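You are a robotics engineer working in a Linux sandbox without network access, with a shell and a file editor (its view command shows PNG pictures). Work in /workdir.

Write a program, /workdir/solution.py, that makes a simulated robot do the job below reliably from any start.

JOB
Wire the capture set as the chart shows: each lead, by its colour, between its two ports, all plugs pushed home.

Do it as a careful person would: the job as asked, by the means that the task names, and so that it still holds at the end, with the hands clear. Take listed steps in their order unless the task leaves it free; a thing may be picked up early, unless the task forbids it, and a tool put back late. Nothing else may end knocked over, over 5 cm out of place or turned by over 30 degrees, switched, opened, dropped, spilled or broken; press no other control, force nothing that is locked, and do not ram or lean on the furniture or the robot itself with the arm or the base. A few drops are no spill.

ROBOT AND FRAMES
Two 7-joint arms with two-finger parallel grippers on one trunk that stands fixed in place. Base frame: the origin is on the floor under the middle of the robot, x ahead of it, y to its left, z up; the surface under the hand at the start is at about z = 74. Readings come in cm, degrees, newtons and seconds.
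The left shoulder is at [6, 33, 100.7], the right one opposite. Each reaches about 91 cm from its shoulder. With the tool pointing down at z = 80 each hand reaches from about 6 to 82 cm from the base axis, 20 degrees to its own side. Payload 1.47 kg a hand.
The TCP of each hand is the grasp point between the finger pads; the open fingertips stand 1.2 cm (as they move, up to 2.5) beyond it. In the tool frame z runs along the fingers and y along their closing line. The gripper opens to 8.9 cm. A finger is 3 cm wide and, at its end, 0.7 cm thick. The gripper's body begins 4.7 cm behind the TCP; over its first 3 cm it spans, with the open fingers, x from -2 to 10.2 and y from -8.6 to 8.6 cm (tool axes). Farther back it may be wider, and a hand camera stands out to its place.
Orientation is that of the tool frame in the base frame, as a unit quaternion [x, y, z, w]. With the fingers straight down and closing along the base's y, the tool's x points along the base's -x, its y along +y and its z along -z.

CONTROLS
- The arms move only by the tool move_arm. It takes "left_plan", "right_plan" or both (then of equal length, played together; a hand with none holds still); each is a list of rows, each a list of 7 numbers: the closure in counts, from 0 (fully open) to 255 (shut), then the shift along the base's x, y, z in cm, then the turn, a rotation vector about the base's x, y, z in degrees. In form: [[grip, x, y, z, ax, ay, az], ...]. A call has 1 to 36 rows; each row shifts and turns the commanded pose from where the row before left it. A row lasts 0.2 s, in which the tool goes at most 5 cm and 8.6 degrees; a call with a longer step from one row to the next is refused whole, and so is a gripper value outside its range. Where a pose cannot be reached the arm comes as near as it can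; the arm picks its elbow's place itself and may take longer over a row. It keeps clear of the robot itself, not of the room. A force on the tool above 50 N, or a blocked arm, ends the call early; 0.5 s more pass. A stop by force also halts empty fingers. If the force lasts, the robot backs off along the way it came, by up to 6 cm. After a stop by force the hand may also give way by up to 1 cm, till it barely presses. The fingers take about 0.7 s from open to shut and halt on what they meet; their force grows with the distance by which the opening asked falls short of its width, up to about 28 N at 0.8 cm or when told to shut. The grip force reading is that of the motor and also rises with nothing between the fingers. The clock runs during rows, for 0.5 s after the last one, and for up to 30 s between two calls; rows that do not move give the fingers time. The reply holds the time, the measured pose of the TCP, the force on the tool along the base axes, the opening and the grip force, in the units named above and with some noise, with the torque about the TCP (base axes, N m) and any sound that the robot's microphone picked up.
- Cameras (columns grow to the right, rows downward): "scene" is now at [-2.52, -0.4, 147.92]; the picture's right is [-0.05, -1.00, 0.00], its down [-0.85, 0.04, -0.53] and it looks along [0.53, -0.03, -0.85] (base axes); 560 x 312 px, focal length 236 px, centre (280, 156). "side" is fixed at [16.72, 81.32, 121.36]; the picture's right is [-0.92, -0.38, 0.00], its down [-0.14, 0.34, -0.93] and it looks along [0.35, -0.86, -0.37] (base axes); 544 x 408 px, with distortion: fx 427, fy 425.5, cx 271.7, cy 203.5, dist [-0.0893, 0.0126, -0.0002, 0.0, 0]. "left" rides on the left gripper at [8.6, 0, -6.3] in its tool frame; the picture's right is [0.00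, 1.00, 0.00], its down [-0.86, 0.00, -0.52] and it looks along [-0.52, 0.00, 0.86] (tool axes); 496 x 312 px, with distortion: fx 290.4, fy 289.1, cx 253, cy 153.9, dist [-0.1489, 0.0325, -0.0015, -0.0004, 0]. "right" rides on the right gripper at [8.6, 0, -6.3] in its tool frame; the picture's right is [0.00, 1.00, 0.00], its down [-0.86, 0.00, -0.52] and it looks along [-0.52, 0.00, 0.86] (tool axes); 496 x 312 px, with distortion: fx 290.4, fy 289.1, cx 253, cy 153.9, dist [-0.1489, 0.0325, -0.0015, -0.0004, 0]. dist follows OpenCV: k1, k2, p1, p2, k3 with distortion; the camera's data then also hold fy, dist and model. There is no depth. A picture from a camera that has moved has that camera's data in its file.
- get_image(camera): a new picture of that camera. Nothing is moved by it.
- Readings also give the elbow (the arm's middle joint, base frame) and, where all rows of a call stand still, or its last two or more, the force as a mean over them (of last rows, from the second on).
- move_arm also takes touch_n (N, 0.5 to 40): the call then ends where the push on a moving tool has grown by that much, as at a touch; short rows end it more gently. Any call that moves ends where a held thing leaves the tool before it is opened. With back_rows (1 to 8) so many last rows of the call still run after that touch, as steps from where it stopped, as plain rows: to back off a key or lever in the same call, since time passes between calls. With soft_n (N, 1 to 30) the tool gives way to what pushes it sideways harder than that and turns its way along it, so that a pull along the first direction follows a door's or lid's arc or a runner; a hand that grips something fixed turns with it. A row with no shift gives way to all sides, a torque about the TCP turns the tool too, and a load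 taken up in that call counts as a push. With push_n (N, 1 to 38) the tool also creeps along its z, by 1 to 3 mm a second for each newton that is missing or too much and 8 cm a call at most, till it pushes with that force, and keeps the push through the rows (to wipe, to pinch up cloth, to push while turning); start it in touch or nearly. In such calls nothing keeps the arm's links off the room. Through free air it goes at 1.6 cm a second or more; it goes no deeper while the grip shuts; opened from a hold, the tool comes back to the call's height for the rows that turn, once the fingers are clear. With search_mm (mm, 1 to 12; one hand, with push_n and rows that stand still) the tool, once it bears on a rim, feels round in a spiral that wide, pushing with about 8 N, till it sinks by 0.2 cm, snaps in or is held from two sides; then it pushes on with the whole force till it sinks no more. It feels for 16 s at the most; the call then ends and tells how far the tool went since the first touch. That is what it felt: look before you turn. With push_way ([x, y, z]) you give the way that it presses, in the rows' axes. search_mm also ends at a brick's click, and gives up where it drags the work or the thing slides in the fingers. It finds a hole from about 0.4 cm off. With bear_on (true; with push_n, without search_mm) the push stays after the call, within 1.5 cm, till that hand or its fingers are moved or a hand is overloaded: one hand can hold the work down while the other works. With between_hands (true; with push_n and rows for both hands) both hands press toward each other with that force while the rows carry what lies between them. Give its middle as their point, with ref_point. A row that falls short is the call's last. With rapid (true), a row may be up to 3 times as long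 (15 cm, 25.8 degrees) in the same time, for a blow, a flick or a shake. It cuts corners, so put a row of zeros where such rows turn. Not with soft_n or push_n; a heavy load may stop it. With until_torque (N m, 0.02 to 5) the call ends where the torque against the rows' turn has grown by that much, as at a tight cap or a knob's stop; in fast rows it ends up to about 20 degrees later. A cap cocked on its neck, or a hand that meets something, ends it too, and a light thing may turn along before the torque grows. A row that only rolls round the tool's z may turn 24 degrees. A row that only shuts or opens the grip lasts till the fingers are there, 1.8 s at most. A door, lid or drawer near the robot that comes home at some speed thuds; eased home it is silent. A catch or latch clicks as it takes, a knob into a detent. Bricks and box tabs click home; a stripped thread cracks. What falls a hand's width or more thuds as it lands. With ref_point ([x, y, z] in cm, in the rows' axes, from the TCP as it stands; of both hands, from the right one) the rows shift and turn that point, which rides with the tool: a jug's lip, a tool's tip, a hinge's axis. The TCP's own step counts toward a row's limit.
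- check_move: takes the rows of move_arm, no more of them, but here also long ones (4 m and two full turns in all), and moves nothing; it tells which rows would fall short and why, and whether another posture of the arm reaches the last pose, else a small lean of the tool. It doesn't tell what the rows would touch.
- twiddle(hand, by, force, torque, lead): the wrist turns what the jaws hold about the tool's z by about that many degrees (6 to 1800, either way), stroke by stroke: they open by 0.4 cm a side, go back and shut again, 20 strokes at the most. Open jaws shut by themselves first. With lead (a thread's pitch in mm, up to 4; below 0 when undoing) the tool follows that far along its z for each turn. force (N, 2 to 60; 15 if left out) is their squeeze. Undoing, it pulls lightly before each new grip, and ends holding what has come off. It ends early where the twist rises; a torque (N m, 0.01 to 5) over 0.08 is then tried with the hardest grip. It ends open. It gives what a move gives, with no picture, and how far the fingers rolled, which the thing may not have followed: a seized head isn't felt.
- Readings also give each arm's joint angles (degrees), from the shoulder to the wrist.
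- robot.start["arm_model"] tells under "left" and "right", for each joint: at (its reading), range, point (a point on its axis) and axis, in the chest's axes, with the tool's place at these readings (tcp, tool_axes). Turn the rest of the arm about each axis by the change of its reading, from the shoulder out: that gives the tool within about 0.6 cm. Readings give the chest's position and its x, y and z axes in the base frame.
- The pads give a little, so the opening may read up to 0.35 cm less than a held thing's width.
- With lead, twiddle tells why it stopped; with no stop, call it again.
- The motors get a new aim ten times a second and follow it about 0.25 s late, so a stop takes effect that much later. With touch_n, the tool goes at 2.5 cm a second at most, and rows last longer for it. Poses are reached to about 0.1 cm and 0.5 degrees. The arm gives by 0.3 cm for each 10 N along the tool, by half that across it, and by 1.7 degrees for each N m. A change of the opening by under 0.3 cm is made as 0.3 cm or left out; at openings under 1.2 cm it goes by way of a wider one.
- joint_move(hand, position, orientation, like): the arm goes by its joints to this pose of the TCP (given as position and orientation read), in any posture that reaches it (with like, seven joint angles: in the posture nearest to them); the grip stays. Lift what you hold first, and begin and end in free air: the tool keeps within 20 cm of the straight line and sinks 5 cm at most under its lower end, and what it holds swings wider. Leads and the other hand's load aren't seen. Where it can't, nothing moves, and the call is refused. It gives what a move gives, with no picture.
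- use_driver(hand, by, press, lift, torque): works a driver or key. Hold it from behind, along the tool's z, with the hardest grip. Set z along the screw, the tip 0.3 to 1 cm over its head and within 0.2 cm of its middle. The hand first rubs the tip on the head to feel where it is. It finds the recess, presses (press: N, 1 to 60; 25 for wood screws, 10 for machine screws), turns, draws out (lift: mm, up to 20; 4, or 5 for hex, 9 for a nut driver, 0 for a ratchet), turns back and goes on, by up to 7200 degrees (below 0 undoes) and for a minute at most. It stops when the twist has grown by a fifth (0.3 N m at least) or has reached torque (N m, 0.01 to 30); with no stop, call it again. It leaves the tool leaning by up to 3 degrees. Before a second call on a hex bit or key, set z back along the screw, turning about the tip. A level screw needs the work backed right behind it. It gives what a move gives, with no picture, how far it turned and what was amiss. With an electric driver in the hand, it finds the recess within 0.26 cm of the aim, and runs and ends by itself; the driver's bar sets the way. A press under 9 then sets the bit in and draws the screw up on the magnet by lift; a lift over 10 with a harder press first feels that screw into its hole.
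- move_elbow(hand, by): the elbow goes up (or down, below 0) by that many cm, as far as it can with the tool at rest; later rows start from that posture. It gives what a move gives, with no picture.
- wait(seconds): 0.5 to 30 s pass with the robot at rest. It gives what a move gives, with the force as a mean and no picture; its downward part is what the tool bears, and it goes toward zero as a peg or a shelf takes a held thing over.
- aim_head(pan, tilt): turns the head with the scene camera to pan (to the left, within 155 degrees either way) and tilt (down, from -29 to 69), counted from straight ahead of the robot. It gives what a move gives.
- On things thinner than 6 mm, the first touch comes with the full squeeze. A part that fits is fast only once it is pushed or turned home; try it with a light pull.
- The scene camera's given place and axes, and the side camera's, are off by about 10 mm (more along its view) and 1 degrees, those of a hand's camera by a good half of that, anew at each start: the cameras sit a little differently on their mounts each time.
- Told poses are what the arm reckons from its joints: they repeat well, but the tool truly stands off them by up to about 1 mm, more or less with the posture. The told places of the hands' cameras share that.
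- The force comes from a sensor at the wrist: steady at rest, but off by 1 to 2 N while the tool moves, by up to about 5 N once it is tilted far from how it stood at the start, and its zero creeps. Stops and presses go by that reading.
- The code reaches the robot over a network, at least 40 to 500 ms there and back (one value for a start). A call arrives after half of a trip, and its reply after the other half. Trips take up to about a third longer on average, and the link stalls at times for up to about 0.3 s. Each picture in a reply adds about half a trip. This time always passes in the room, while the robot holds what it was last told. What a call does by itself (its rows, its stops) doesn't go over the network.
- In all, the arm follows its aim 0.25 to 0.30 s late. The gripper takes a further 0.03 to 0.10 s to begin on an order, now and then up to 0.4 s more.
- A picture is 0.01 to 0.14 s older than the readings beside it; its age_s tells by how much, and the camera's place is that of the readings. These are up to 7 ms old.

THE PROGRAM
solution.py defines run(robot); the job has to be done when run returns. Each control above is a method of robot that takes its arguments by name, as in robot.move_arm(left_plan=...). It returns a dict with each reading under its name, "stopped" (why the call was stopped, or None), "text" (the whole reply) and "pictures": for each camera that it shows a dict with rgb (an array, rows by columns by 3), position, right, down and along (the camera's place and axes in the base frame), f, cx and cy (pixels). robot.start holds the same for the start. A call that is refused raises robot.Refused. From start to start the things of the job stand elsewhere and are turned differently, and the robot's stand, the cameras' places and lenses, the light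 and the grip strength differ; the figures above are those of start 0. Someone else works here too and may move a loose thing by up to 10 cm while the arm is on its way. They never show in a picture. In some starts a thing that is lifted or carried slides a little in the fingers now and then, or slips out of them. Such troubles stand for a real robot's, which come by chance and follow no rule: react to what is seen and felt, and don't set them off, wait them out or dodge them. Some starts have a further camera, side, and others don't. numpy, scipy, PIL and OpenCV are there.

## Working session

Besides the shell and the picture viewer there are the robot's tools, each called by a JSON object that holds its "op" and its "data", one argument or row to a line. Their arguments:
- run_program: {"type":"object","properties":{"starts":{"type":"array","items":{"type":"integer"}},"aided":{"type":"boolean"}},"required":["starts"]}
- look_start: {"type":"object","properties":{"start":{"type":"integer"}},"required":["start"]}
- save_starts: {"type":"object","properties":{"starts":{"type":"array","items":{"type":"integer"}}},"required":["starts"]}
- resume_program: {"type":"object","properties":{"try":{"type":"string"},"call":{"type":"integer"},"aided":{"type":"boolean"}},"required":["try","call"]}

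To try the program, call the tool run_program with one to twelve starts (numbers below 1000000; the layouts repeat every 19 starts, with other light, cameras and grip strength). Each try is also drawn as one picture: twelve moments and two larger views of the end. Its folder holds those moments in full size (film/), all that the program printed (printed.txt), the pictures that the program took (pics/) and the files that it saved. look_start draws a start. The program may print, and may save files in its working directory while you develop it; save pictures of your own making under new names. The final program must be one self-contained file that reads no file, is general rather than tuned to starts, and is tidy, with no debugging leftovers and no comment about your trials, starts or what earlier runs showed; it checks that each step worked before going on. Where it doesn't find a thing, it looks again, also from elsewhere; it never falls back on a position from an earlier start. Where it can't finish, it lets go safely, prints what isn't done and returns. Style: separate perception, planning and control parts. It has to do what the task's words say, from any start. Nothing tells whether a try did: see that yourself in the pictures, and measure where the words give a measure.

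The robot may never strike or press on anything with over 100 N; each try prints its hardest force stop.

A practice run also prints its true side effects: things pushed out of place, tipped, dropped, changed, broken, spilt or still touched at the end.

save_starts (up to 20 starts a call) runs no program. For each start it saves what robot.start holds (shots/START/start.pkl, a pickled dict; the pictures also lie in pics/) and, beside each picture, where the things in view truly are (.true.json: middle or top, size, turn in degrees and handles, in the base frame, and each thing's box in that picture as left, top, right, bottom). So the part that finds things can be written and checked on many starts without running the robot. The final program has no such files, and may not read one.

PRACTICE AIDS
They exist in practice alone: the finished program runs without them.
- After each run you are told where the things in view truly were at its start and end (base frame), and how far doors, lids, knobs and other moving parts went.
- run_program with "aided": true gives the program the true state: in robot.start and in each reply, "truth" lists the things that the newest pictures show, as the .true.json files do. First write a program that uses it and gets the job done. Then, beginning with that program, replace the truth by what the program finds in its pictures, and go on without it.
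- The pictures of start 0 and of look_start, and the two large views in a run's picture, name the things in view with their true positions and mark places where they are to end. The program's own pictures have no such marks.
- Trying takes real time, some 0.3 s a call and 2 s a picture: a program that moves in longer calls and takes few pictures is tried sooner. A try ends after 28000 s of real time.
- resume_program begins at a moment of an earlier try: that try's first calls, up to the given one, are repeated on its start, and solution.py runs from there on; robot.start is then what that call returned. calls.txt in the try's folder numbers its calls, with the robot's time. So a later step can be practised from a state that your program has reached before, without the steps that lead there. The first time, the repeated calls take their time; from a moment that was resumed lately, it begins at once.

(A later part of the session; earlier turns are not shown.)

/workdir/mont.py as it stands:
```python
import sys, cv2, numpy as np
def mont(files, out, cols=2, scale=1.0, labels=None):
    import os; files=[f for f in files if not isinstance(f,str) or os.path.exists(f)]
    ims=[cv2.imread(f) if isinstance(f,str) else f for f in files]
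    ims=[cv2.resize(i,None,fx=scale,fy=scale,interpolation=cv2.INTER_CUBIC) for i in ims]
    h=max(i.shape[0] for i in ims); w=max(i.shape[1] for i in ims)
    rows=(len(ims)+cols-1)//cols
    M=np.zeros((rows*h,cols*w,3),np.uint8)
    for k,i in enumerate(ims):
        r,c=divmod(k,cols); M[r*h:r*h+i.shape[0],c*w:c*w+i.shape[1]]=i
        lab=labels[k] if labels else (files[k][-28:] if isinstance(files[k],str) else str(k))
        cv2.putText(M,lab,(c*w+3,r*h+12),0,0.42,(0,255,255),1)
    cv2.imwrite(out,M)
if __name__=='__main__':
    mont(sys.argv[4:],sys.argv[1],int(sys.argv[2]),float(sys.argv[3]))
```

```bash
cd /workdir; cat src/e_plan.py
```

```text
# ======================================================================================
# Planning: postures
# ======================================================================================


def within_reach(side, points, way=-UP):
    """Whether this hand, pointing that way, reaches the points and stays clear of the robot itself."""
    span = np.linalg.norm(points - way * WRIST_BEHIND_TCP - SHOULDER * [1, SIDES[side], 1], axis=-1)
    clear = (from_other_arm(side, points) > 20) & (points[..., 0] > NEAREST_X)
    return (span > WRIST_REACH[0]) & (span < WRIST_REACH[1]) & clear


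def from_other_arm(side, points):
    return np.linalg.norm((points - SHOULDER * [1, -SIDES[side], 1])[..., :2], axis=-1)


def glide_steps(start, end, step, turn):
    """The number of equal steps from one pose to another, and the shift and the turn of each."""
    shift, swing = end[0] - start[0], (end[1] * start[1].inv()).as_rotvec(degrees=True)
    count = int(max(1, np.ceil(np.linalg.norm(shift) / step), np.ceil(np.linalg.norm(swing) / turn)))
    return count, shift / count, swing / count


class Kinematics:
    """An arm's joints, for many postures at once. Like the arm itself, they follow the tool with the
    least turning."""
    EASY_LOW = np.array([-60, -90, -10, 25, -100, -30, -155.0])
    EASY_HIGH = np.array([130, 90, -10, 160, 100, 150, 155.0])
    ELBOW_ROOM = (12.0, 52.0)
    LEVER = 20.0

    def __init__(self, side, start):
        model, chest, chest_axes = start["arm_model"][side], start["chest position"], np.array(start["chest axes"])
        self.side = side
        self.zero = np.array(model["at"], float)
        self.points = np.array(model["point"]) @ chest_axes + chest
        self.axes = unit(np.array(model["axis"]) @ chest_axes)
        self.tcp = np.array(model["tcp"]) @ chest_axes + chest
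        self.tool = (np.array(model["tool_axes"]) @ chest_axes).T
        self.low, self.high = np.array(model["range"], float).T + [[2], [-2]]

    def forward(self, postures, pose):
        """By how much the tool misses a pose; a point on each joint's axis; how each joint moves the tool."""
        turns = Rotation.from_rotvec((self.axes * (postures - self.zero)[..., None]).reshape(-1, 3), degrees=True)
        turns = turns.as_matrix().reshape(len(postures), -1, 3, 3)
        frame, shift, points, axes = np.tile(np.eye(3), (len(postures), 1, 1)), 0, [], []
        for k, (point, axis) in enumerate(zip(self.points, self.axes)):
            points.append(frame @ point + shift)
            axes.append(frame @ axis)
            frame = frame @ turns[:, k]
            shift = points[-1] - frame @ point
        tcp, points, axes = frame @ self.tcp + shift, np.stack(points, 1), np.stack(axes, 1)
        askew = (pose[1] * Rotation.from_matrix(frame @ self.tool).inv()).as_rotvec()
        return (np.c_[pose[0] - tcp, self.LEVER * askew], points,
                np.concatenate([np.cross(axes, tcp[:, None] - points), self.LEVER * axes], 2))

    def toward(self, postures, pose, free):
        """The postures after one step toward a pose with the free joints."""
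        miss, _, effects = self.forward(postures, pose)
        effects = effects * free[..., None]
        step = np.degrees(effects @ np.linalg.solve(effects.transpose(0, 2, 1) @ effects + np.eye(6), miss[..., None]))[..., 0]
        return postures + step / np.maximum(np.abs(step).max(1, keepdims=True) / 25, 1)

    def follow(self, postures, pose):
        for _ in range(2):
            wished = self.toward(postures, pose, np.ones_like(postures))
            postures = np.clip(wished, self.low, self.high)
            if (postures != wished).any():
                postures = np.clip(self.toward(postures, pose, postures == wished), self.low, self.high)
        return postures

    def effort(self, postures, pose):
        """How hard each posture is on the arm: over 100 where it falls short or crowds something."""
        miss, points, _ = self.forward(postures, pose)
        strain = (postures - np.clip(postures, self.EASY_LOW, self.EASY_HIGH)) * [1, 1, 0.2, 1, 1, 1, 1]
        at_stop = np.maximum(6 - np.minimum(postures - self.low, self.high - postures), 0)
        elbow = points[:, 3, 1] * SIDES[self.side]
        elbow_out = np.maximum(self.ELBOW_ROOM[0] - elbow, elbow - self.ELBOW_ROOM[1])
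        crowded = (elbow_out > 0) | (from_other_arm(self.side, np.vstack([points[0, 5], pose[0]])).min() < 17)
        return (np.linalg.norm(strain, axis=1) + 3 * at_stop.max(1) + 3 * np.maximum(elbow_out + 8, 0)
                + 300 * np.linalg.norm(miss, axis=1) + 100 * crowded)

    def postures(self, pose):
        """Postures that hold the tool at a pose, with the elbow swung from far on one side to far on the other."""
        pair, onward, found = np.array([[45.0, 0, -10, 100, 0, 80, 0]] * 2), np.outer([1, -1], np.eye(7)[2]), []
        for _ in range(16):
            pair = self.toward(pair, pose, np.arange(7) != 2)
        for _ in range(14):
            found.append(pair)
            idle = np.linalg.svd(self.forward(pair, pose)[2])[0][..., -1]
            onward = idle * np.sign((idle * onward).sum(1, keepdims=True))
            pair = self.toward(pair + 14 * onward, pose, np.ones(7))
        found = np.array([pair[0] for pair in found[:0:-1]] + [pair[1] for pair in found])
        return np.c_[found[:, :-1], wrap(found[:, -1])]

    def course(self, poses):
        """The posture to begin in for going through the poses, and the greatest effort on the way.
        A posture counts as hard where one that differs a little from it would fail."""
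        postures = first = self.follow(np.clip(self.postures(poses[0]), self.low, self.high), poses[0])
        efforts = self.effort(postures, poses[0])
        for start, end in itertools.pairwise(poses):
            count, shift, swing = glide_steps(start, end, 8, 15)
            for k in range(1, count + 1) if efforts.min() < 100 else []:
                pose = start[0] + k * shift, Rotation.from_rotvec(k * swing, degrees=True) * start[1]
                postures = self.follow(postures, pose)
                efforts = np.maximum(efforts, self.effort(postures, pose))
        efforts = np.maximum(efforts, np.minimum(0.7 * ndimage.maximum_filter1d(efforts, 3), 80))
        return first[efforts.argmin()], efforts.min()


def camera_pose(place, yaw, tilt):
    """The tool's pose that puts its camera at a place, looking tilt degrees ahead of straight down."""
    rotation = tool_rotation(yaw, tilt - 31)
    return place - rotation.apply(CAMERA_ORIGIN), rotation


# ======================================================================================
# Planning: grasps
# ======================================================================================

PLUG_PITCH = 5.0
PLUG_PLAY = 1.2


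def plug_grasp(plug):
    """The tool's pose that holds a plug from behind, the fingers just short of its front and its underside."""
    lean = np.radians(PLUG_PITCH)
    ahead = FINGERTIP * np.sin(lean) + FINGER_HALF_WIDTH * np.cos(lean)
    below = FINGERTIP * np.cos(lean) + FINGER_HALF_WIDTH * np.sin(lean)
    offset = [plug.kind.length / 2 - 0.5 - ahead, 0, below + 0.13 - plug.kind.height / 2]
    return plug.points(offset), tool_rotation(plug.yaw, plug.pitch + PLUG_PITCH)


def home_grasp(colour, port):
    """The tool's pose that holds a plug home in its port."""
    return plug_grasp(seated_plug(colour, port))


def hands_for_plug(colour, plug, port):
    poses = plug_grasp(plug), home_grasp(colour, port)
    return {side for side in SIDES if all(within_reach(side, at, turn.apply([0, 0, 1])) for at, turn in poses)}


def finger_zone(plug):
    """The part of the bench that has to be bare for taking a plug."""
    side = (plug.kind.width + PLUG_PLAY) / 2 + FINGER_THICKNESS
    return placed(patch((-2.2, 2.0), (-side, side), 0.5), plug.centre, plug.yaw)


def overhead_cost(bench, from_clutter, point, yaw, gap):
    """How badly the gripper's body and camera crowd other things when the fingers are down at a point."""
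    side = 4.6 + 0.45 * gap
    outline = np.vstack([patch((-2, 2), (-side, side), 1), patch((-10.2, -2), (-2.5, 2.5), 1)])
    room = bench.read(from_clutter, placed(outline, point, yaw))
    return 3 * max(1.2 - room.min(), 0) + 0.5 * (room < 0.1).sum()


def tightness(room):
    """The cost of coming down on a cable with only this much room beside the fingers."""
    return np.where(room < 0.15, np.inf, 8 * np.maximum(0.5 - room, 0))


@dataclass
class Pinch:
    """A place to take a cable, with the tool's yaw, the fingers' opening and the outline that they cover."""
    point: np.ndarray
    yaw: float
    gap: float
    jaws: np.ndarray
    off_middle: float
    cost: float

    def pose(self, height):
        """The tool's pose with the fingertips this far above the bench."""
        return self.point + UP * (height + FINGERTIP - CABLE_LEVEL), tool_rotation(self.yaw)


def find_pinches(bench, lead, from_clutter, from_others, most_off_middle):
    """Places about the middle of a lead's cable where the fingers find room, the best first. A loop
    is shunned, as it would stay on the finger inside it."""
    count, span, square = len(lead.cable), int(FINGER_HALF_WIDTH / CABLE_STEP), patch((-1, 1), (-1, 1))
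    own, area, looped, pinches = cKDTree(lead.cable[:, :2]), lead.area, lead.looped, []
    for k in range(2 * span, count - 2 * span, 2):
        off_middle = abs(k - count // 2) * CABLE_STEP
        chord = lead.cable[[k - span, k + span]]
        point, along = (chord.mean(0) + lead.cable[k]) / 2, bearing(chord[1] - chord[0])
        if off_middle > most_off_middle or looped[k] or point[0] < bench.front - 0.5:
            continue
        far = cKDTree(np.delete(area, np.s_[max(k - 5 * span, 0):min(k + 5 * span, count)], 0)[:, :2])
        for gap in (1.4, 1.8, 2.2):
            jaws = placed(square * [FINGER_HALF_WIDTH, gap / 2 + FINGER_THICKNESS, 0], point, along)
            pads = placed(square[np.abs(square[:, 1]) == 1] * [FINGER_HALF_WIDTH, gap / 2, 0], point, along)
            room = min(bench.read(from_others, jaws).min(), far.query(jaws[:, :2])[0].min() - CABLE_RADIUS)
            own_room = own.query(pads[:, :2])[0].min() - CABLE_RADIUS
            cost = 0.4 * min(off_middle, 4 + 0.2 * off_middle) + tightness(room) + tightness(own_room + 0.25) - 0.5 * own_room
            if np.isfinite(cost):
                pinches += [Pinch(point, yaw, gap, jaws, off_middle, cost + overhead_cost(bench, from_clutter, point, yaw, gap))
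                            for yaw in (along, along + 180)]
    return sorted(pinches, key=lambda pinch: pinch.cost)


def free_spot(bench, colour, port):
    """Where to put down a plug that is drawn out of a port: the place behind it with the most room."""
    room = bench.distance_to((bench.bare < 0.5) & (ndimage.maximum_filter(bench.shares[colour], 5) < 0.1))
    plugs = [Plug(KINDS[colour], np.array([*(port.place + shift)[:2], bench.height + KINDS[colour].height / 2]), 0.0)
             for shift in patch((-17, -10), (-6, 6), 1)]
    return max(plugs, key=lambda plug: min(bench.read(room, finger_zone(plug)).min(), 3) - 0.1 * abs(plug.centre - port.place)[1])


# ======================================================================================
# Planning: moving a lead
# ======================================================================================

HANG = 20.5
HANG_HALF_WIDTH = 5.5
LAID_REACH = 17.7
LAID_SPREAD = 9.0
LEAST_SLANT = 50


def plain_lead(colour, plugs):
    """A lead whose cable lies in a plain U behind two plugs."""
    first, second = (plug.tail for plug in plugs)
    depth = (CABLE_LENGTH - 0.5 * np.linalg.norm(first - second)) / 2
    angles = np.linspace(0, np.pi, 60)[:, None]
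    cable = ((first + second) / 2 + np.cos(angles) * (first - second) / 2
             - np.abs(np.sin(angles)) ** 0.8 * depth * heading(plugs[0].yaw))
    return Lead(colour, plugs, evenly_spaced(cable, CABLE_STEP))


@dataclass(eq=False)
class Site:
    """A place to carry a lead to: where the middle of its cable comes to lie, and the way its plugs point.
    A lead lands flat only if it hangs from near its middle and is laid down across the fingers."""
    point: np.ndarray
    yaw: float
    most_off_middle = 3.0

    def outcome(self, lead):
        centres = placed([(LAID_REACH - 0.4, side * LAID_SPREAD / 2, 0) for side in (1, -1)], self.point, self.yaw)
        return plain_lead(lead.colour, [Plug(KINDS[lead.colour], centre, self.yaw) for centre in centres])

    def reached(self, side, points):
        """For each point of a cable, whether this hand can take it here."""
        poses = self.point + np.array([UP * FINGERTIP, heading(self.yaw) * LAID_REACH + UP * (HANG + 8)])
        lifted = np.array([points + UP * FINGERTIP, points + [6, 0, HANG + 8]])
        return within_reach(side, poses).all() & within_reach(side, lifted).all(0)

    def courses(self, lead, pinch, bench, from_clutter):
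        """The courses that may be taken, each with its cost: the tool may swing either way round, and rise
        to one side so that the hanging lead keeps clear of other things."""
        slant = wrap(lead.inward - pinch.yaw)
        short = wrap(self.yaw - pinch.yaw - np.copysign(np.clip(abs(slant), LEAST_SLANT, 180 - LEAST_SLANT), slant))
        for swing, aside in itertools.product((short, short - np.copysign(360, short)), (0, 3.5, -3.5, 7, -7)):
            peel, over, _ = course = self.course(lead, pinch, swing, aside)
            hanging = np.array([at + turn.apply(patch((-HANG_HALF_WIDTH, HANG_HALF_WIDTH), (0, 0), 1))
                                for at, turn in peel + over])
            room = bench.read(from_clutter, np.linspace(hanging[:-1], hanging[1:], 6)).min()
            if not aside or peel[-1][0][0] > max(bench.front + 4.5, NEAREST_X + 2.5):
                yield abs(swing) / 300 + 0.08 * abs(aside) + max(3 - room, 0), course

    def course(self, lead, pinch, swing=0.0, aside=0.0):
        """The tool's poses for peeling a lead off the bench, taking it over, and laying it down plugs first."""
        start = pinch.pose(0)[0]
        to_plugs = (np.mean([plug.centre for plug in lead.plugs], axis=0) - pinch.point) * [1, 1, 0]
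        top = HANG + pinch.off_middle + 5 + max(CABLE_LENGTH - 1 - len(lead.cable) * CABLE_STEP, 0)
        peel = [(start + np.dot(shares, [to_plugs, aside * heading(bearing(to_plugs) + 90), UP * top]), tool_rotation(pinch.yaw))
                for shares in ((0.15, 0.6, 0.37), (0.5, 1, 0.76), (0.6, 1, 1))]
        up_the_leg = 0.75 * max(pinch.off_middle - 1.5, 0)
        end = self.point + heading(self.yaw) * up_the_leg + UP * (FINGERTIP - CABLE_RADIUS)
        ahead = heading(self.yaw) * (LAID_REACH + 0.3 - up_the_leg)
        hang = end + ahead - heading(self.yaw) + UP * top
        over = [(peel[-1][0] + (hang - peel[-1][0]) * share, tool_rotation(pinch.yaw + swing * share))
                for share in (0.25, 0.5, 0.75, 1)]
        lay = [(end + ahead * (1 - np.cos(angle)) + UP * ((LAID_REACH + 1.3) * np.sin(angle) + 0.4), over[-1][1])
               for angle in np.radians([88, 75, 60, 45, 30, 15, 0])]
        return peel, over, lay

    @staticmethod
    def way_back(lead, pinch):
        """The tool's poses for laying a lifted lead down again where it was."""
        to_plugs = np.mean([plug.centre for plug in lead.plugs], axis=0) - pinch.point
        _, over, lay = Site(pinch.point, bearing(to_plugs)).course(lead, pinch)
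        return over[-1:] + lay[:-1]


@dataclass(eq=False)
class Tug:
    """A short drag over the bench, for a lead whose middle can't be got at: a turn about a pivot, and a shift."""
    pivot: np.ndarray
    turn: float
    shift: np.ndarray
    most_off_middle = 13.0

    def moved(self, points, share=1.0):
        return placed(points - self.pivot, self.pivot + share * self.shift, share * self.turn)

    def outcome(self, lead):
        plugs = [replace(plug, centre=self.moved(plug.centre), yaw=plug.yaw + self.turn) for plug in lead.plugs]
        return Lead(lead.colour, plugs, self.moved(lead.cable))

    def reached(self, side, points):
        return within_reach(side, np.array([points, self.moved(points)]) + UP * FINGERTIP).all(0)

    def courses(self, lead, pinch, bench, from_clutter):
        poses = [(self.moved(pinch.pose(height)[0], share), tool_rotation(pinch.yaw + self.turn * share))
                 for share, height in ((0, 1), (0.5, 1), (1, 1), (1, 0.3))]
        yield 0.0, (poses[:1], poses[1:3], poses[2:])

    @staticmethod
    def way_back(lead, pinch):
        return [pinch.pose(1)]


def find_sites(bench, ports, lead, from_clutter):
    """Places for laying a lead: lanes that head for the ports, and places crosswise beside them."""
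    face, left, right = ports[0].place[0], ports[0].place[1], ports[-1].place[1]
    level = bench.height + CABLE_RADIUS

    def usable(site):
        crowded = min(overhead_cost(bench, from_clutter, site.point, site.yaw + quarter, 2.2) for quarter in (90, -90))
        return (any(site.reached(side, site.point) for side in SIDES) and not crowded
                and bench.read(from_clutter, site.outcome(lead).area).min() > 2)

    sites = [Site(np.array([face - 28, y, level]), 0.0) for y in np.arange(right - 2, left + 1, 2.0)]
    for side, end in ((1, left), (-1, right)):
        for beyond, yaw in ((0, 90), (3, 90), (7, 90), (24, -90), (28, -90), (33, -90)):
            choices = [Site(np.array([face - back, end + side * beyond, level]), side * yaw) for back in (23.5, 22, 20.5)]
            sites += list(filter(usable, choices))[:1]
    return list(filter(usable, sites))


def find_tugs(bench, lead, from_clutter):
    """Tugs that bring a lead no nearer to the things around it than is safe."""
    pivot = np.mean([plug.centre for plug in lead.plugs], axis=0)
    tugs = [Tug(pivot, turn, np.array([ahead, 0.0, 0.0]))
            for turn, ahead in itertools.product((0, 16, -16, 30, -30), (0, 4, -4)) if turn or ahead]
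    least = min(bench.read(from_clutter, lead.area).min(), 1.5)
    return [tug for tug in tugs if bench.read(from_clutter, tug.outcome(lead).area).min() >= least]


# ======================================================================================
# Planning: the order of work
# ======================================================================================


def distance(first, second):
    return cKDTree(first[:, :2]).query(second[:, :2])[0].min()


def first_move(lead, ports):
    """The cost of wiring a lead in the best order, the plug to begin with, and its port. That plug should
    neither drag the other one along nor end close before it, and the lead should not end twisted."""
    moves = []
    for (plug, other), (port, other_port) in itertools.product(*map(itertools.permutations, (lead.plugs, ports))):
        stretch = np.linalg.norm(seated_plug(lead.colour, port).tail - other.tail)
        side = np.sign(plug.centre[1] - other.centre[1])
        beside, twisted = side * (port.place[1] - other.centre[1]), side * (port.place[1] - other_port.place[1]) < 0
        reached = hands_for_plug(lead.colour, plug, port) and hands_for_plug(lead.colour, other, other_port)
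        cost = (0.01 * stretch + 0.2 * max(stretch - 22, 0) + 0.6 * np.clip(8 - beside, 0, 8) + 2.5 * twisted
                + 20 * (not reached))
        moves.append((cost, plug, port))
    return min(moves, key=lambda move: move[0])


HERE, WIRED = "here", "wired"


class Order:
    """Finds the cheapest run of moves and wirings that gets the loose leads into their ports.

    A lie is a lead's colour with where it is: HERE as it lies now, after a Tug, at a Site, or WIRED.
    covers holds the colours of an upper and a lower lead, surcharges are keyed by a colour and a deed,
    and barred holds the steps that are ruled out, each a lie and a move.
    """

    def __init__(self, bench, leads, ports, row, clutter, covers, surcharges):
        self.bench, self.leads, self.ports, self.covers, self.surcharges = bench, leads, ports, covers, surcharges
        self.from_clutter = bench.distance_to(clutter)
        self.from_fixed = bench.room_among(clutter, set(KINDS) - set(leads))
        self.sites = find_sites(bench, row, next(iter(leads.values())), self.from_clutter)
        self.barred = set()
        for name in ("shape", "area", "tugs", "is_covered", "plug_room", "in_the_way", "wiring", "crowding", "is_at",
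                     "hands", "pinches", "pinch_costs", "pinch_room"):
            setattr(self, name, functools.cache(getattr(self, name)))

    def shape(self, lie):
        colour, at = lie
        if at == WIRED:
            return plain_lead(colour, [seated_plug(colour, port) for port in self.ports[colour]])
        return self.leads[colour] if at == HERE else at.outcome(self.leads[colour])

    def area(self, lie):
        return self.shape(lie).area

    def tugs(self, colour):
        return find_tugs(self.bench, self.leads[colour], self.from_clutter)

    @staticmethod
    def scatter(lie):
        """By how much a lead may come to lie otherwise than its shape."""
        return 0.0 if lie[1] in (HERE, WIRED) else 1.2

    def is_covered(self, lie, other):
        if (other[0], lie[0]) not in self.covers or any(isinstance(at, Site) or at == WIRED for _, at in (lie, other)):
            return False
        return distance(self.area(lie), self.area(other)) < 0.5

    def plug_room(self, lie, other=None):
        """The cost of taking a lead's plugs next to another lead, or next to what is fixed."""
        zone = np.vstack([finger_zone(plug) for plug in self.shape(lie).plugs])
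        room = distance(self.area(other), zone) if other else self.bench.read(self.from_fixed, zone).min()
        return 6 * max(0.8 - room, 0) + (0 if lie[1] == HERE else 0.5 * max(2.3 - room, 0))

    def in_the_way(self, lie, other):
        """The cost of another loose lead lying where this one passes on its way to its ports."""
        swept = ConvexHull(np.vstack([self.area(lie), self.area((lie[0], WIRED))])[:, :2]).equations
        beside = (self.area(other)[:, :2] @ swept[:, :2].T + swept[:, 2]).max(1).min()
        return 1.5 * np.clip(0.3 + self.scatter(other) - beside, 0, 4) + 8 * self.is_covered(lie, other)

    def wiring(self, lie):
        """The cost of wiring a lead, apart from the other loose leads."""
        lead = self.shape(lie)
        askew = max(abs(wrap(plug.yaw)) for plug in lead.plugs)
        cramped = min(distance(finger_zone(plug), np.vstack([lead.cable[16:-16], other.area]))
                      for plug, other in itertools.permutations(lead.plugs))
        overhead = sum(overhead_cost(self.bench, self.from_clutter, plug.centre - 2 * heading(plug.yaw), plug.yaw,
                                     plug.kind.width + PLUG_PLAY) for plug in lead.plugs)
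        cost = (first_move(lead, self.ports[lead.colour])[0] + overhead + 0.03 * max(askew - 40, 0)
                + 6 * max(0.6 - cramped, 0) + self.plug_room(lie))
        if lie[1] == HERE:
            under_cable = min(self.bench.read(self.from_fixed, plug.top).min() for plug in lead.plugs) < 0.1
            cost += 5 * under_cable + self.surcharges[lead.colour, "wire"]
        return cost

    def crowding(self, lie, other):
        """The cost of bringing a lead to lie next to another loose one, with the fingers at its middle."""
        lead = self.shape(lie)
        finger_room = distance(self.area(other), lead.middle[None]) - self.scatter(other)
        if isinstance(lie[1], Tug):
            return max(2 - distance(self.area(other), lead.cable[32:-32]), 0)
        room = distance(self.area(other), self.area(lie))
        return 0.5 * max(2 + self.scatter(other) - room, 0) + max(3.5 - finger_room, 0) if room > 0.6 else np.inf

    def is_at(self, colour, site):
        """Whether a lead already lies as it would at a site, and about as well."""
        away = cKDTree(self.area((colour, site))[:, :2]).query(self.area((colour, HERE))[:, :2])[0]
        return away.max() < 3 and self.wiring((colour, HERE)) < self.wiring((colour, site)) + 1.5

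    def hands(self, site):
        return {side for side in SIDES if site.reached(side, site.point)}

    def pinches(self, lie, most_off_middle):
        return find_pinches(self.bench, self.shape(lie), self.from_clutter, self.from_fixed, most_off_middle)

    def pinch_costs(self, lie, move):
        """For each pinch of a lead, the cost of making a move with it."""
        pinches = self.pinches(lie, move.most_off_middle)
        points = np.reshape([pinch.point for pinch in pinches], (-1, 3))
        reached = np.any([move.reached(side, points) for side in SIDES], axis=0)
        return np.where(reached, [max(pinch.cost, 0) for pinch in pinches], np.inf)

    def pinch_room(self, lie, most_off_middle, other):
        """For each pinch of a lead, the cost of another lead lying near it."""
        jaws = np.array([pinch.jaws[:, :2] for pinch in self.pinches(lie, most_off_middle)])
        if not len(jaws) or distance(self.area(lie), self.area(other)) > 5:
            return 0.0
        room = cKDTree(self.area(other)[:, :2]).query(jaws, distance_upper_bound=2)[0].min(1)
        return tightness(room - CABLE_RADIUS - 0.5 * self.scatter(lie))

    def lifting(self, lie, move, others):
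        """The cost of taking a lead up for a move."""
        colour, at = lie
        cost = 1 + self.surcharges[colour, "move"]
        if isinstance(at, Site):
            return cost if at is not move and self.hands(at) & self.hands(move) else np.inf
        if (lie, move) in self.barred or at == HERE and isinstance(move, Site) and self.is_at(colour, move):
            return np.inf
        pinching = self.pinch_costs(lie, move) + sum(self.pinch_room(lie, move.most_off_middle, other) for other in others)
        tangle = 2 * sum(self.is_covered(lie, other) for other in others) + self.leads[colour].is_looped
        return (cost + pinching.min(initial=np.inf) + (4 if isinstance(move, Site) else 2) * tangle
                + self.surcharges[colour, type(move)] * (at == HERE))

    def bar(self, lie, move, within):
        """Rules a step out, together with those that go to within a distance of the same place."""
        self.barred |= {(lie, move)} | {(lie, site) for site in self.sites if isinstance(move, Site)
                                        and site.yaw == move.yaw and np.linalg.norm(site.point - move.point) < within}

    def steps(self, state):
        """The steps that can follow a state, each a lie and a move or WIRED, with their costs."""
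        for lie in state:
            colour, at = lie
            if at == WIRED:
                continue
            others = [other for other in state if other != lie]
            loose = [other for other in others if other[1] != WIRED]
            yield lie, WIRED, (self.wiring(lie) + sum(self.plug_room(lie, other) for other in others)
                               + sum(self.in_the_way(lie, other) for other in loose))
            costs = {site: self.lifting(lie, site, others) for site in self.sites}
            if at == HERE and min(costs.values(), default=np.inf) > 4 + self.surcharges[colour, "move"]:
                costs |= {tug: self.lifting(lie, tug, others) for tug in self.tugs(colour)}
            for move, cost in costs.items():
                if np.isfinite(cost):
                    yield lie, move, cost + sum(self.crowding((colour, move), other) for other in loose)

    def best(self):
        """The cheapest run of steps."""
        def least_left(state):
            return sum(min(self.wiring(lie), 1.2) for lie in state if lie[1] != WIRED)

        queue, done, ties = [(0.0, 0, 0.0, tuple((colour, HERE) for colour in self.leads), ())], set(), itertools.count(1)
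        while True:
            _, _, cost, state, run = heapq.heappop(queue)
            if all(at == WIRED for _, at in state):
                DEBUG.append((round(float(cost), 2), len(done), " ".join(_show((lie[0], move)) for lie, move in run)))
                return run
            if state in done:
                continue
            done.add(state)
            for lie, move, price in self.steps(state):
                after = tuple((lie[0], move) if old == lie else old for old in state)
                if np.isfinite(price) and after not in done:
                    total = cost + price
                    heapq.heappush(queue, (total + least_left(after), next(ties), total, after, (*run, (lie, move))))
```

```bash
cd /workdir; cat /tmp/el.py; python3 /tmp/el.py 032_start1055 424 436; sed -n 425,440p runs/032_start1055/calls.txt | cut -c1-400; ls runs/032_start1055 | head -20; ls runs/032_start1055/film; ls runs/032_start1055/p04*.jpg; cat /tmp/m.py
```

```text
exec(open('/workdir/exp/env.py').read())
np.set_printoptions(precision=1,suppress=True,linewidth=200)
run=sys.argv[1]; st,calls=load(f'/workdir/runs/{run}/record.pkl')
for a,b in zip(sys.argv[2::2],sys.argv[3::2]):
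  print()
  for n in range(int(a),int(b)+1):
    name,k,r=calls[n-1]
    if name not in('move_arm','joint_move') or isinstance(r,str): continue
    s=k.get('hand') or ('left' if 'left_plan' in k else 'right')
    R=Rotation.from_quat(r[s+'_orientation']); yaw=bearing(-R.apply([1,0,0]))
    print(n,name[0],s[0],len(k.get(s+'_plan',[])),np.array(r[s+'_position']),round(yaw),'elb',np.array(r[s+'_elbow']),np.array(r[s+'_joint angles']).round().astype(int),np.array(r[s+'_contact_force']).round(),(r['stopped'] or '')[:40])

424 m l 3 [47.9 -5.  79.3] -1 elb [ 24.3  24.8 122.7] [  17   33   29  107  -28   43 -119] [-12.  -1.  -1.] 
425 m l 3 [47.9 -5.1 79.3] 0 elb [ 24.1  24.7 122.8] [  17   33   29  108  -29   42 -118] [-1. -1. -1.] 
426 m l 2 [48.  -5.  79.3] 0 elb [ 24.1  24.7 122.8] [  17   33   29  108  -29   42 -118] [-1. -0.  0.] 
427 m l 8 [46.7 -5.1 87.3] 0 elb [ 20.6  26.4 125.8] [  14   24   34  108  -21   51 -122] [-1. -1. -1.] 
429 m l 2 [46.7 -5.1 87.2] 0 elb [ 20.6  26.4 125.8] [  14   24   34  108  -21   51 -122] [-1. -0. -1.] 
430 m l 2 [46.7 -5.1 92.9] 0 elb [ 18.6  27.1 127. ] [  12   19   36  104  -17   58 -124] [-1. -1. -2.] 
431 j l 0 [46.7 18.4 92.9] 0 elb [  7.4  33.1 130.4] [  30   -8   -9  133   -4   50 -157] [-1. -0. -0.] 
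432 m l 3 [46.8 18.3 87.4] 0 elb [  9.9  31.7 130.2] [  29   -2   -9  137   -3   40 -157] [-1. -0.  0.] 
434 m l 2 [46.8 18.3 87.4] 0 elb [  9.9  31.7 130.2] [  29   -2   -9  137   -3   40 -157] [-1. -0.  0.] 
435 m l 3 [46.7 13.5 87.3] 0 elb [ 11.2  30.4 129.9] [  32    1   -6  134   -3   41 -152] [-1. -0. -0.] 
425 803.3 s move_arm
426 804.7 s move_arm
427 807.2 s move_arm
428 807.5 s get_image
429 809.2 s move_arm
430 810.4 s move_arm
431 812.5 s joint_move
432 813.9 s move_arm
433 814.2 s get_image
434 815.7 s move_arm
435 817.2 s move_arm
436 817.5 s get_image
437 819.2 s move_arm
438 820.5 s move_arm
439 821.7 s joint_move
440 823.1 s move_arm
calls.txt
film
film.png
notes.txt
p0004.jpg
p0006.jpg
p0008.jpg
p0010.jpg
p0019.jpg
p0022.jpg
p0026.jpg
p0030.jpg
p0034.jpg
p0038.jpg
p0041.jpg
p0043.jpg
p0045.jpg
p0047.jpg
p0049.jpg
p0051.jpg
00_0s.png
01_38s.png
02_71s.png
03_116s.png
04_171s.png
05_239s.png
06_307s.png
07_429s.png
08_593s.png
09_734s.png
10_860s.png
11_978s.png
runs/032_start1055/p0400.jpg
runs/032_start1055/p0402.jpg
runs/032_start1055/p0407.jpg
runs/032_start1055/p0409.jpg
runs/032_start1055/p0428.jpg
runs/032_start1055/p0433.jpg
runs/032_start1055/p0436.jpg
runs/032_start1055/p0441.jpg
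runs/032_start1055/p0446.jpg
runs/032_start1055/p0448.jpg
runs/032_start1055/p0453.jpg
runs/032_start1055/p0455.jpg
runs/032_start1055/p0456.jpg
runs/032_start1055/p0458.jpg
runs/032_start1055/p0460.jpg
runs/032_start1055/p0462.jpg
runs/032_start1055/p0466.jpg
runs/032_start1055/p0468.jpg
runs/032_start1055/p0474.jpg
runs/032_start1055/p0476.jpg
runs/032_start1055/p0480.jpg
runs/032_start1055/p0482.jpg
runs/032_start1055/p0488.jpg
runs/032_start1055/p0490.jpg
runs/032_start1055/p0494.jpg
runs/032_start1055/p0496.jpg
import sys,glob,cv2; sys.path.insert(0,'/workdir')
from mont import mont
import pickle,numpy as np
# usage: run:call ... (picture at or before the call; survey pairs are merged)
ims=[];labs=[]
for a in sys.argv[2:]:
    r,n=a.split(':'); n=int(n)
    if '_' not in r: r=sorted(glob.glob(f'/workdir/runs/*_start{r}'))[-1].split('/')[-1]
    fs=[f for f in sorted(glob.glob(f'/workdir/runs/{r}/p[0-9]*.jpg')) if int(f[-8:-4])<=n]
    im=cv2.imread(fs[-1])
    if len(fs)>1 and int(fs[-1][-8:-4])-int(fs[-2][-8:-4])==2:
        b=cv2.imread(fs[-2])
        if np.median(np.abs(im.astype(int)-b))<5: im=np.where((cv2.blur(im.max(2),(3,3))>cv2.blur(b.max(2),(3,3)))[...,None],im,b)
    ims.append(np.ascontiguousarray(im[::-1,::-1])); labs.append(r+':'+fs[-1][-8:-4])
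mont(ims,'/workdir/v/a.png',int(sys.argv[1]),1.0,labs)
```

```bash
cd /workdir; python3 /tmp/m.py 3 1055:402 1055:409 1055:428 1055:433 1055:446 1055:448 1055:462 1055:466 1055:468; python3 /tmp/el.py 032_start1055 340 416
```

```text
340 m r 2 [ 35.7  -7.9 106.2] 0 elb [ 11.3 -29.7 129.8] [  39    2   -9   99   15  104 -149] [ 1.  0. -1.] 
342 m r 2 [ 35.7  -7.9 106.2] 0 elb [ 11.3 -29.7 129.8] [  39    2   -9   99   15  104 -149] [ 1.  0. -1.] 
344 m r 2 [ 35.7  -7.9 106.2] 0 elb [ 11.3 -29.7 129.8] [  39    2   -9   99   15  104 -149] [ 1.  0. -1.] 
345 j r 0 [32.9  8.1 92.9] 30 elb [  9.8 -27.2 129.6] [  52    3    6  121   -4   52 -150] [ 0.  0. -1.] 
346 m r 4 [32.9  8.  86.6] 30 elb [ 11.5 -25.2 128.9] [  52    9    6  126   -5   41 -149] [ 0.  0. -0.] 
348 m r 6 [39.3 -3.2 84.7] 30 elb [ 11.1 -28.4 129.7] [  42    3    0  136   -2   36 -167] [ 0.  1. -0.] 
350 m r 3 [39.  -3.1 78.7] 29 elb [ 14.2 -25.7 128.4] [  41   12    1  138   -3   25 -165] [ 0.  0. -0.] 
351 m r 9 [39.1 -3.2 76.7] 29 elb [ 15.6 -24.9 127.7] [  39   15    3  138   -5   22 -163] [ 0.  0. -0.] 
352 m r 2 [39.1 -3.2 76.7] 29 elb [ 15.6 -24.9 127.7] [  39   15    3  138   -5   23 -163] [ 0.  0. -0.] 
353 m r 9 [43.9 -1.  84.2] 0 elb [ 14.7 -25.6 128.2] [  39   12    2  125   -7   39 -134] [ 0.  0. -1.] 
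354 m r 4 [45.5 -1.  79.3] 0 elb [ 17.8 -23.6 126.4] [  38   20    2  123   -7   33 -134] [ 0.  0. -0.] 
355 m r 3 [46.4 -0.9 79.3] 0 elb [ 18.2 -23.4 126.1] [  37   21    2  122   -7   33 -135] [ 0.  0. -0.] 
356 m r 3 [46.4 -0.9 79.3] 0 elb [ 18.2 -23.4 126.1] [  37   21    2  122   -7   33 -135] [ 0.  0. -0.] 
357 m r 3 [46.7 -0.9 79.3] 0 elb [ 18.4 -23.4 126. ] [  37   22    2  121   -7   34 -136] [ 0.  0. -0.] 
358 m r 3 [46.9 -0.9 79.3] 0 elb [ 18.6 -23.3 125.9] [  37   22    2  121   -7   34 -136] [-2.  1. -1.] 
359 m r 3 [47.  -0.9 79.2] 0 elb [ 18.7 -23.3 125.8] [  37   22    2  120   -7   34 -136] [-7. -0.  2.] 
360 m r 3 [47.2 -0.9 79.3] 0 elb [ 18.8 -23.3 125.7] [  36   23    2  120   -6   35 -136] [-10.  -1.   2.] 
361 m r 3 [47.3 -0.9 79.3] 0 elb [ 18.9 -23.2 125.7] [  36   23    2  119   -6   35 -137] [-14.  -1.   2.] 
362 m r 3 [47.7 -0.9 79.3] 0 elb [ 19.2 -23.2 125.5] [  36   23    2  118   -6   35 -137] [-10.   2.  -2.] 
363 m r 3 [47.7 -0.9 79.2] 0 elb [ 19.  -23.2 125.6] [  36   23    2  119   -7   34 -136] [-2.  1. -1.] 
364 m r 2 [47.8 -0.9 79.3] 0 elb [ 18.9 -23.2 125.7] [  37   23    2  119   -7   34 -136] [ 0.  0. -0.] 
365 m r 8 [46.7 -0.9 87.4] 0 elb [ 15.3 -26.  128.1] [  36   13    4  118   -6   45 -137] [ 0.  0. -0.] 
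367 m r 2 [46.7 -1.  92.8] 0 elb [ 13.6 -27.2 128.9] [  35    8    4  114   -5   54 -138] [ 0.  0. -0.] 
368 j r 0 [ 35.7 -17.9 106.3] 0 elb [  8.1 -33.3 130.4] [  38   -7  -17  108    8  105 -158] [ 1.  1. -1.] 
369 m r 2 [ 35.7 -17.8 106.3] 0 elb [  8.2 -33.2 130.4] [  38   -7  -17  108    8  105 -158] [ 1.  1. -1.] 
371 m r 2 [ 35.7 -17.8 106.3] 0 elb [  8.2 -33.2 130.4] [  38   -7  -17  108    8  105 -158] [ 1.  1. -1.] 
373 m r 2 [ 35.7 -17.8 106.3] 0 elb [  8.2 -33.2 130.4] [  38   -7  -17  108    8  105 -158] [ 1.  1. -1.] 
374 j r 0 [ 38.3 -23.9  92.8] -24 elb [ -3.1 -32.3 129. ] [   3  -28   14  150    4   53 -143] [ 0.  0. -1.] 
375 m r 4 [ 38.2 -23.8  86.7] -24 elb [  0.4 -32.  129.9] [   4  -21   14  156    3   40 -141] [ 0.  1. -0.] 
377 m r 2 [ 38.4 -23.9  84.7] -24 elb [  2.1 -31.8 130.2] [   3  -17   15  157    2   36 -140] [ 0.  1. -0.] 
379 m r 4 [ 38.  -23.7  78.7] -25 elb [  7.9 -31.4 130.4] [   1   -6   17  160   -4   22 -134] [ 0.  0. -0.] 
380 m r 9 [ 38.  -23.7  76.7] -25 elb [ 10.5 -31.5 130.1] [  -1   -1   17  160  -11   18 -128] [ 0.  0. -0.] 
381 m r 2 [ 38.  -23.7  76.7] -25 elb [ 10.5 -31.5 130.1] [  -1   -1   17  160  -11   18 -128] [ 0.  0. -0.] 
382 m r 9 [ 43.5 -24.5  84.3] 0 elb [  7.4 -32.2 130.4] [   6   -7    8  149   -1   33 -166] [ 0.  0. -1.] 
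383 m r 4 [ 45.  -24.6  79.4] 0 elb [ 12.8 -31.7 129.6] [   5    3    7  148   -2   24 -166] [ 0.  1. -1.] 
384 m r 4 [ 45.9 -24.5  79.3] 0 elb [ 13.5 -31.7 129.5] [   6    5    6  147   -5   23 -163] [ 0.  0. -1.] 
385 m r 3 [ 45.9 -24.5  79.3] 0 elb [ 13.5 -31.7 129.5] [   6    5    6  147   -5   23 -163] [ 0.  1. -1.] 
386 m r 3 [ 46.2 -24.5  79.3] 0 elb [ 13.8 -31.7 129.4] [   6    5    6  146   -5   24 -163] [-0.  0. -1.] 
387 m r 3 [ 46.5 -24.5  79.2] 0 elb [ 14.1 -31.6 129.3] [   6    6    6  145   -5   24 -164] [-2.  2. -1.] 
388 m r 3 [ 46.8 -24.5  79.2] 0 elb [ 14.3 -31.6 129.2] [   5    6    6  144   -5   24 -164] [-5.  2.  1.] 
389 m r 3 [ 47.1 -24.4  79.2] 0 elb [ 14.6 -31.6 129.2] [   5    7    6  144   -5   24 -163] [-5.  1. -0.] 
390 m r 3 [ 47.2 -24.4  79.3] 0 elb [ 14.7 -31.6 129.1] [   5    7    6  143   -5   25 -163] [-10.   1.   2.] 
391 m r 3 [ 47.3 -24.5  79.3] 0 elb [ 14.8 -31.6 129.1] [   5    7    6  143   -5   26 -164] [-13.   0.   1.] 
392 m r 3 [ 47.8 -24.5  79.3] 0 elb [ 15.1 -31.6 129. ] [   5    8    6  142   -5   26 -164] [-9.  2. -2.] 
393 m r 3 [ 47.8 -24.5  79.3] 0 elb [ 15.  -31.6 129. ] [   5    8    6  142   -5   25 -164] [-2.  2. -2.] 
394 m r 2 [ 47.8 -24.5  79.3] 0 elb [ 15.  -31.6 129. ] [   5    8    6  142   -5   25 -164] [ 0.  0. -0.] 
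395 m r 8 [ 46.7 -24.5  87.3] 0 elb [  8.2 -32.1 130.4] [   5   -6    7  141   -1   39 -167] [ 0.  1. -1.] 
397 m r 2 [ 46.7 -24.5  92.9] 0 elb [  5.3 -32.5 130.5] [   5  -11    7  137    0   49 -168] [ 0.  0. -1.] 
398 j r 0 [ 35.7 -17.6 106.2] 0 elb [  8.3 -33.1 130.4] [  38   -6  -17  107    8  105 -158] [ 1.  1. -1.] 
399 m r 2 [ 35.7 -17.6 106.2] 0 elb [  8.4 -33.1 130.4] [  38   -6  -17  107    8  105 -158] [ 1.  1. -1.] 
401 m r 2 [ 35.7 -17.6 106.2] 0 elb [  8.4 -33.1 130.4] [  38   -6  -17  107    8  105 -158] [ 1.  1. -1.] 
403 j r 0 [ 26.9 -42.  136. ] -70 elb [  3.  -33.7 130.3] [  -5  -16  -10   58   -4  137 -128] [ 0.  0. -1.] 
404 m l 2 [ 26.9  42.  136. ] 70 elb [  3.   33.9 130.3] [  -3  -16  -11   58   -5  137 -127] [-1. -0. -0.] 
405 j l 0 [31.  -5.2 92.9] 36 elb [  8.9  28.4 130. ] [ 28   0  31 123  -6  57 -82] [-1. -0. -0.] 
406 m l 4 [31.  -5.3 86.6] 36 elb [ 11.6  26.9 129.3] [ 29   7  30 128 -12  48 -77] [-1. -0. -0.] 
408 m l 6 [ 38.8 -15.7  84.7] 36 elb [ 20.5  19.5 122.9] [ 36  32  26  96 -23  56 -72] [-1. -0. -0.] 
410 m l 4 [ 38.5 -15.7  78.7] 37 elb [ 22.   18.1 120.9] [ 38  38  24  98 -26  50 -69] [-1. -0. -0.] 
411 m l 9 [ 38.6 -15.7  76.7] 38 elb [ 22.4  17.4 120. ] [ 38  40  23  98 -27  48 -67] [-1.  0.  2.] 
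412 m l 2 [ 38.4 -15.7  76.7] 38 elb [ 22.5  17.5 120.1] [ 38  40  23  98 -27  48 -67] [-2.  0.  2.] 
413 m l 12 [43.5 -5.1 84.3] 0 elb [ 19.9  26.2 126.1] [  16   22   33  115  -22   45 -118] [-1. -0. -0.] 
414 m l 4 [44.9 -5.1 79.4] 0 elb [ 22.7  25.  124. ] [  18   29   30  113  -28   40 -115] [-1. -0. -0.] 
415 m l 4 [46.  -5.2 79.4] 0 elb [ 23.2  24.8 123.6] [  18   31   29  111  -28   41 -116] [-1. -0.  0.] 
416 m l 3 [45.9 -5.2 79.4] 0 elb [ 23.2  24.8 123.6] [  18   31   29  111  -28   41 -116] [-1. -0. -0.] 
```

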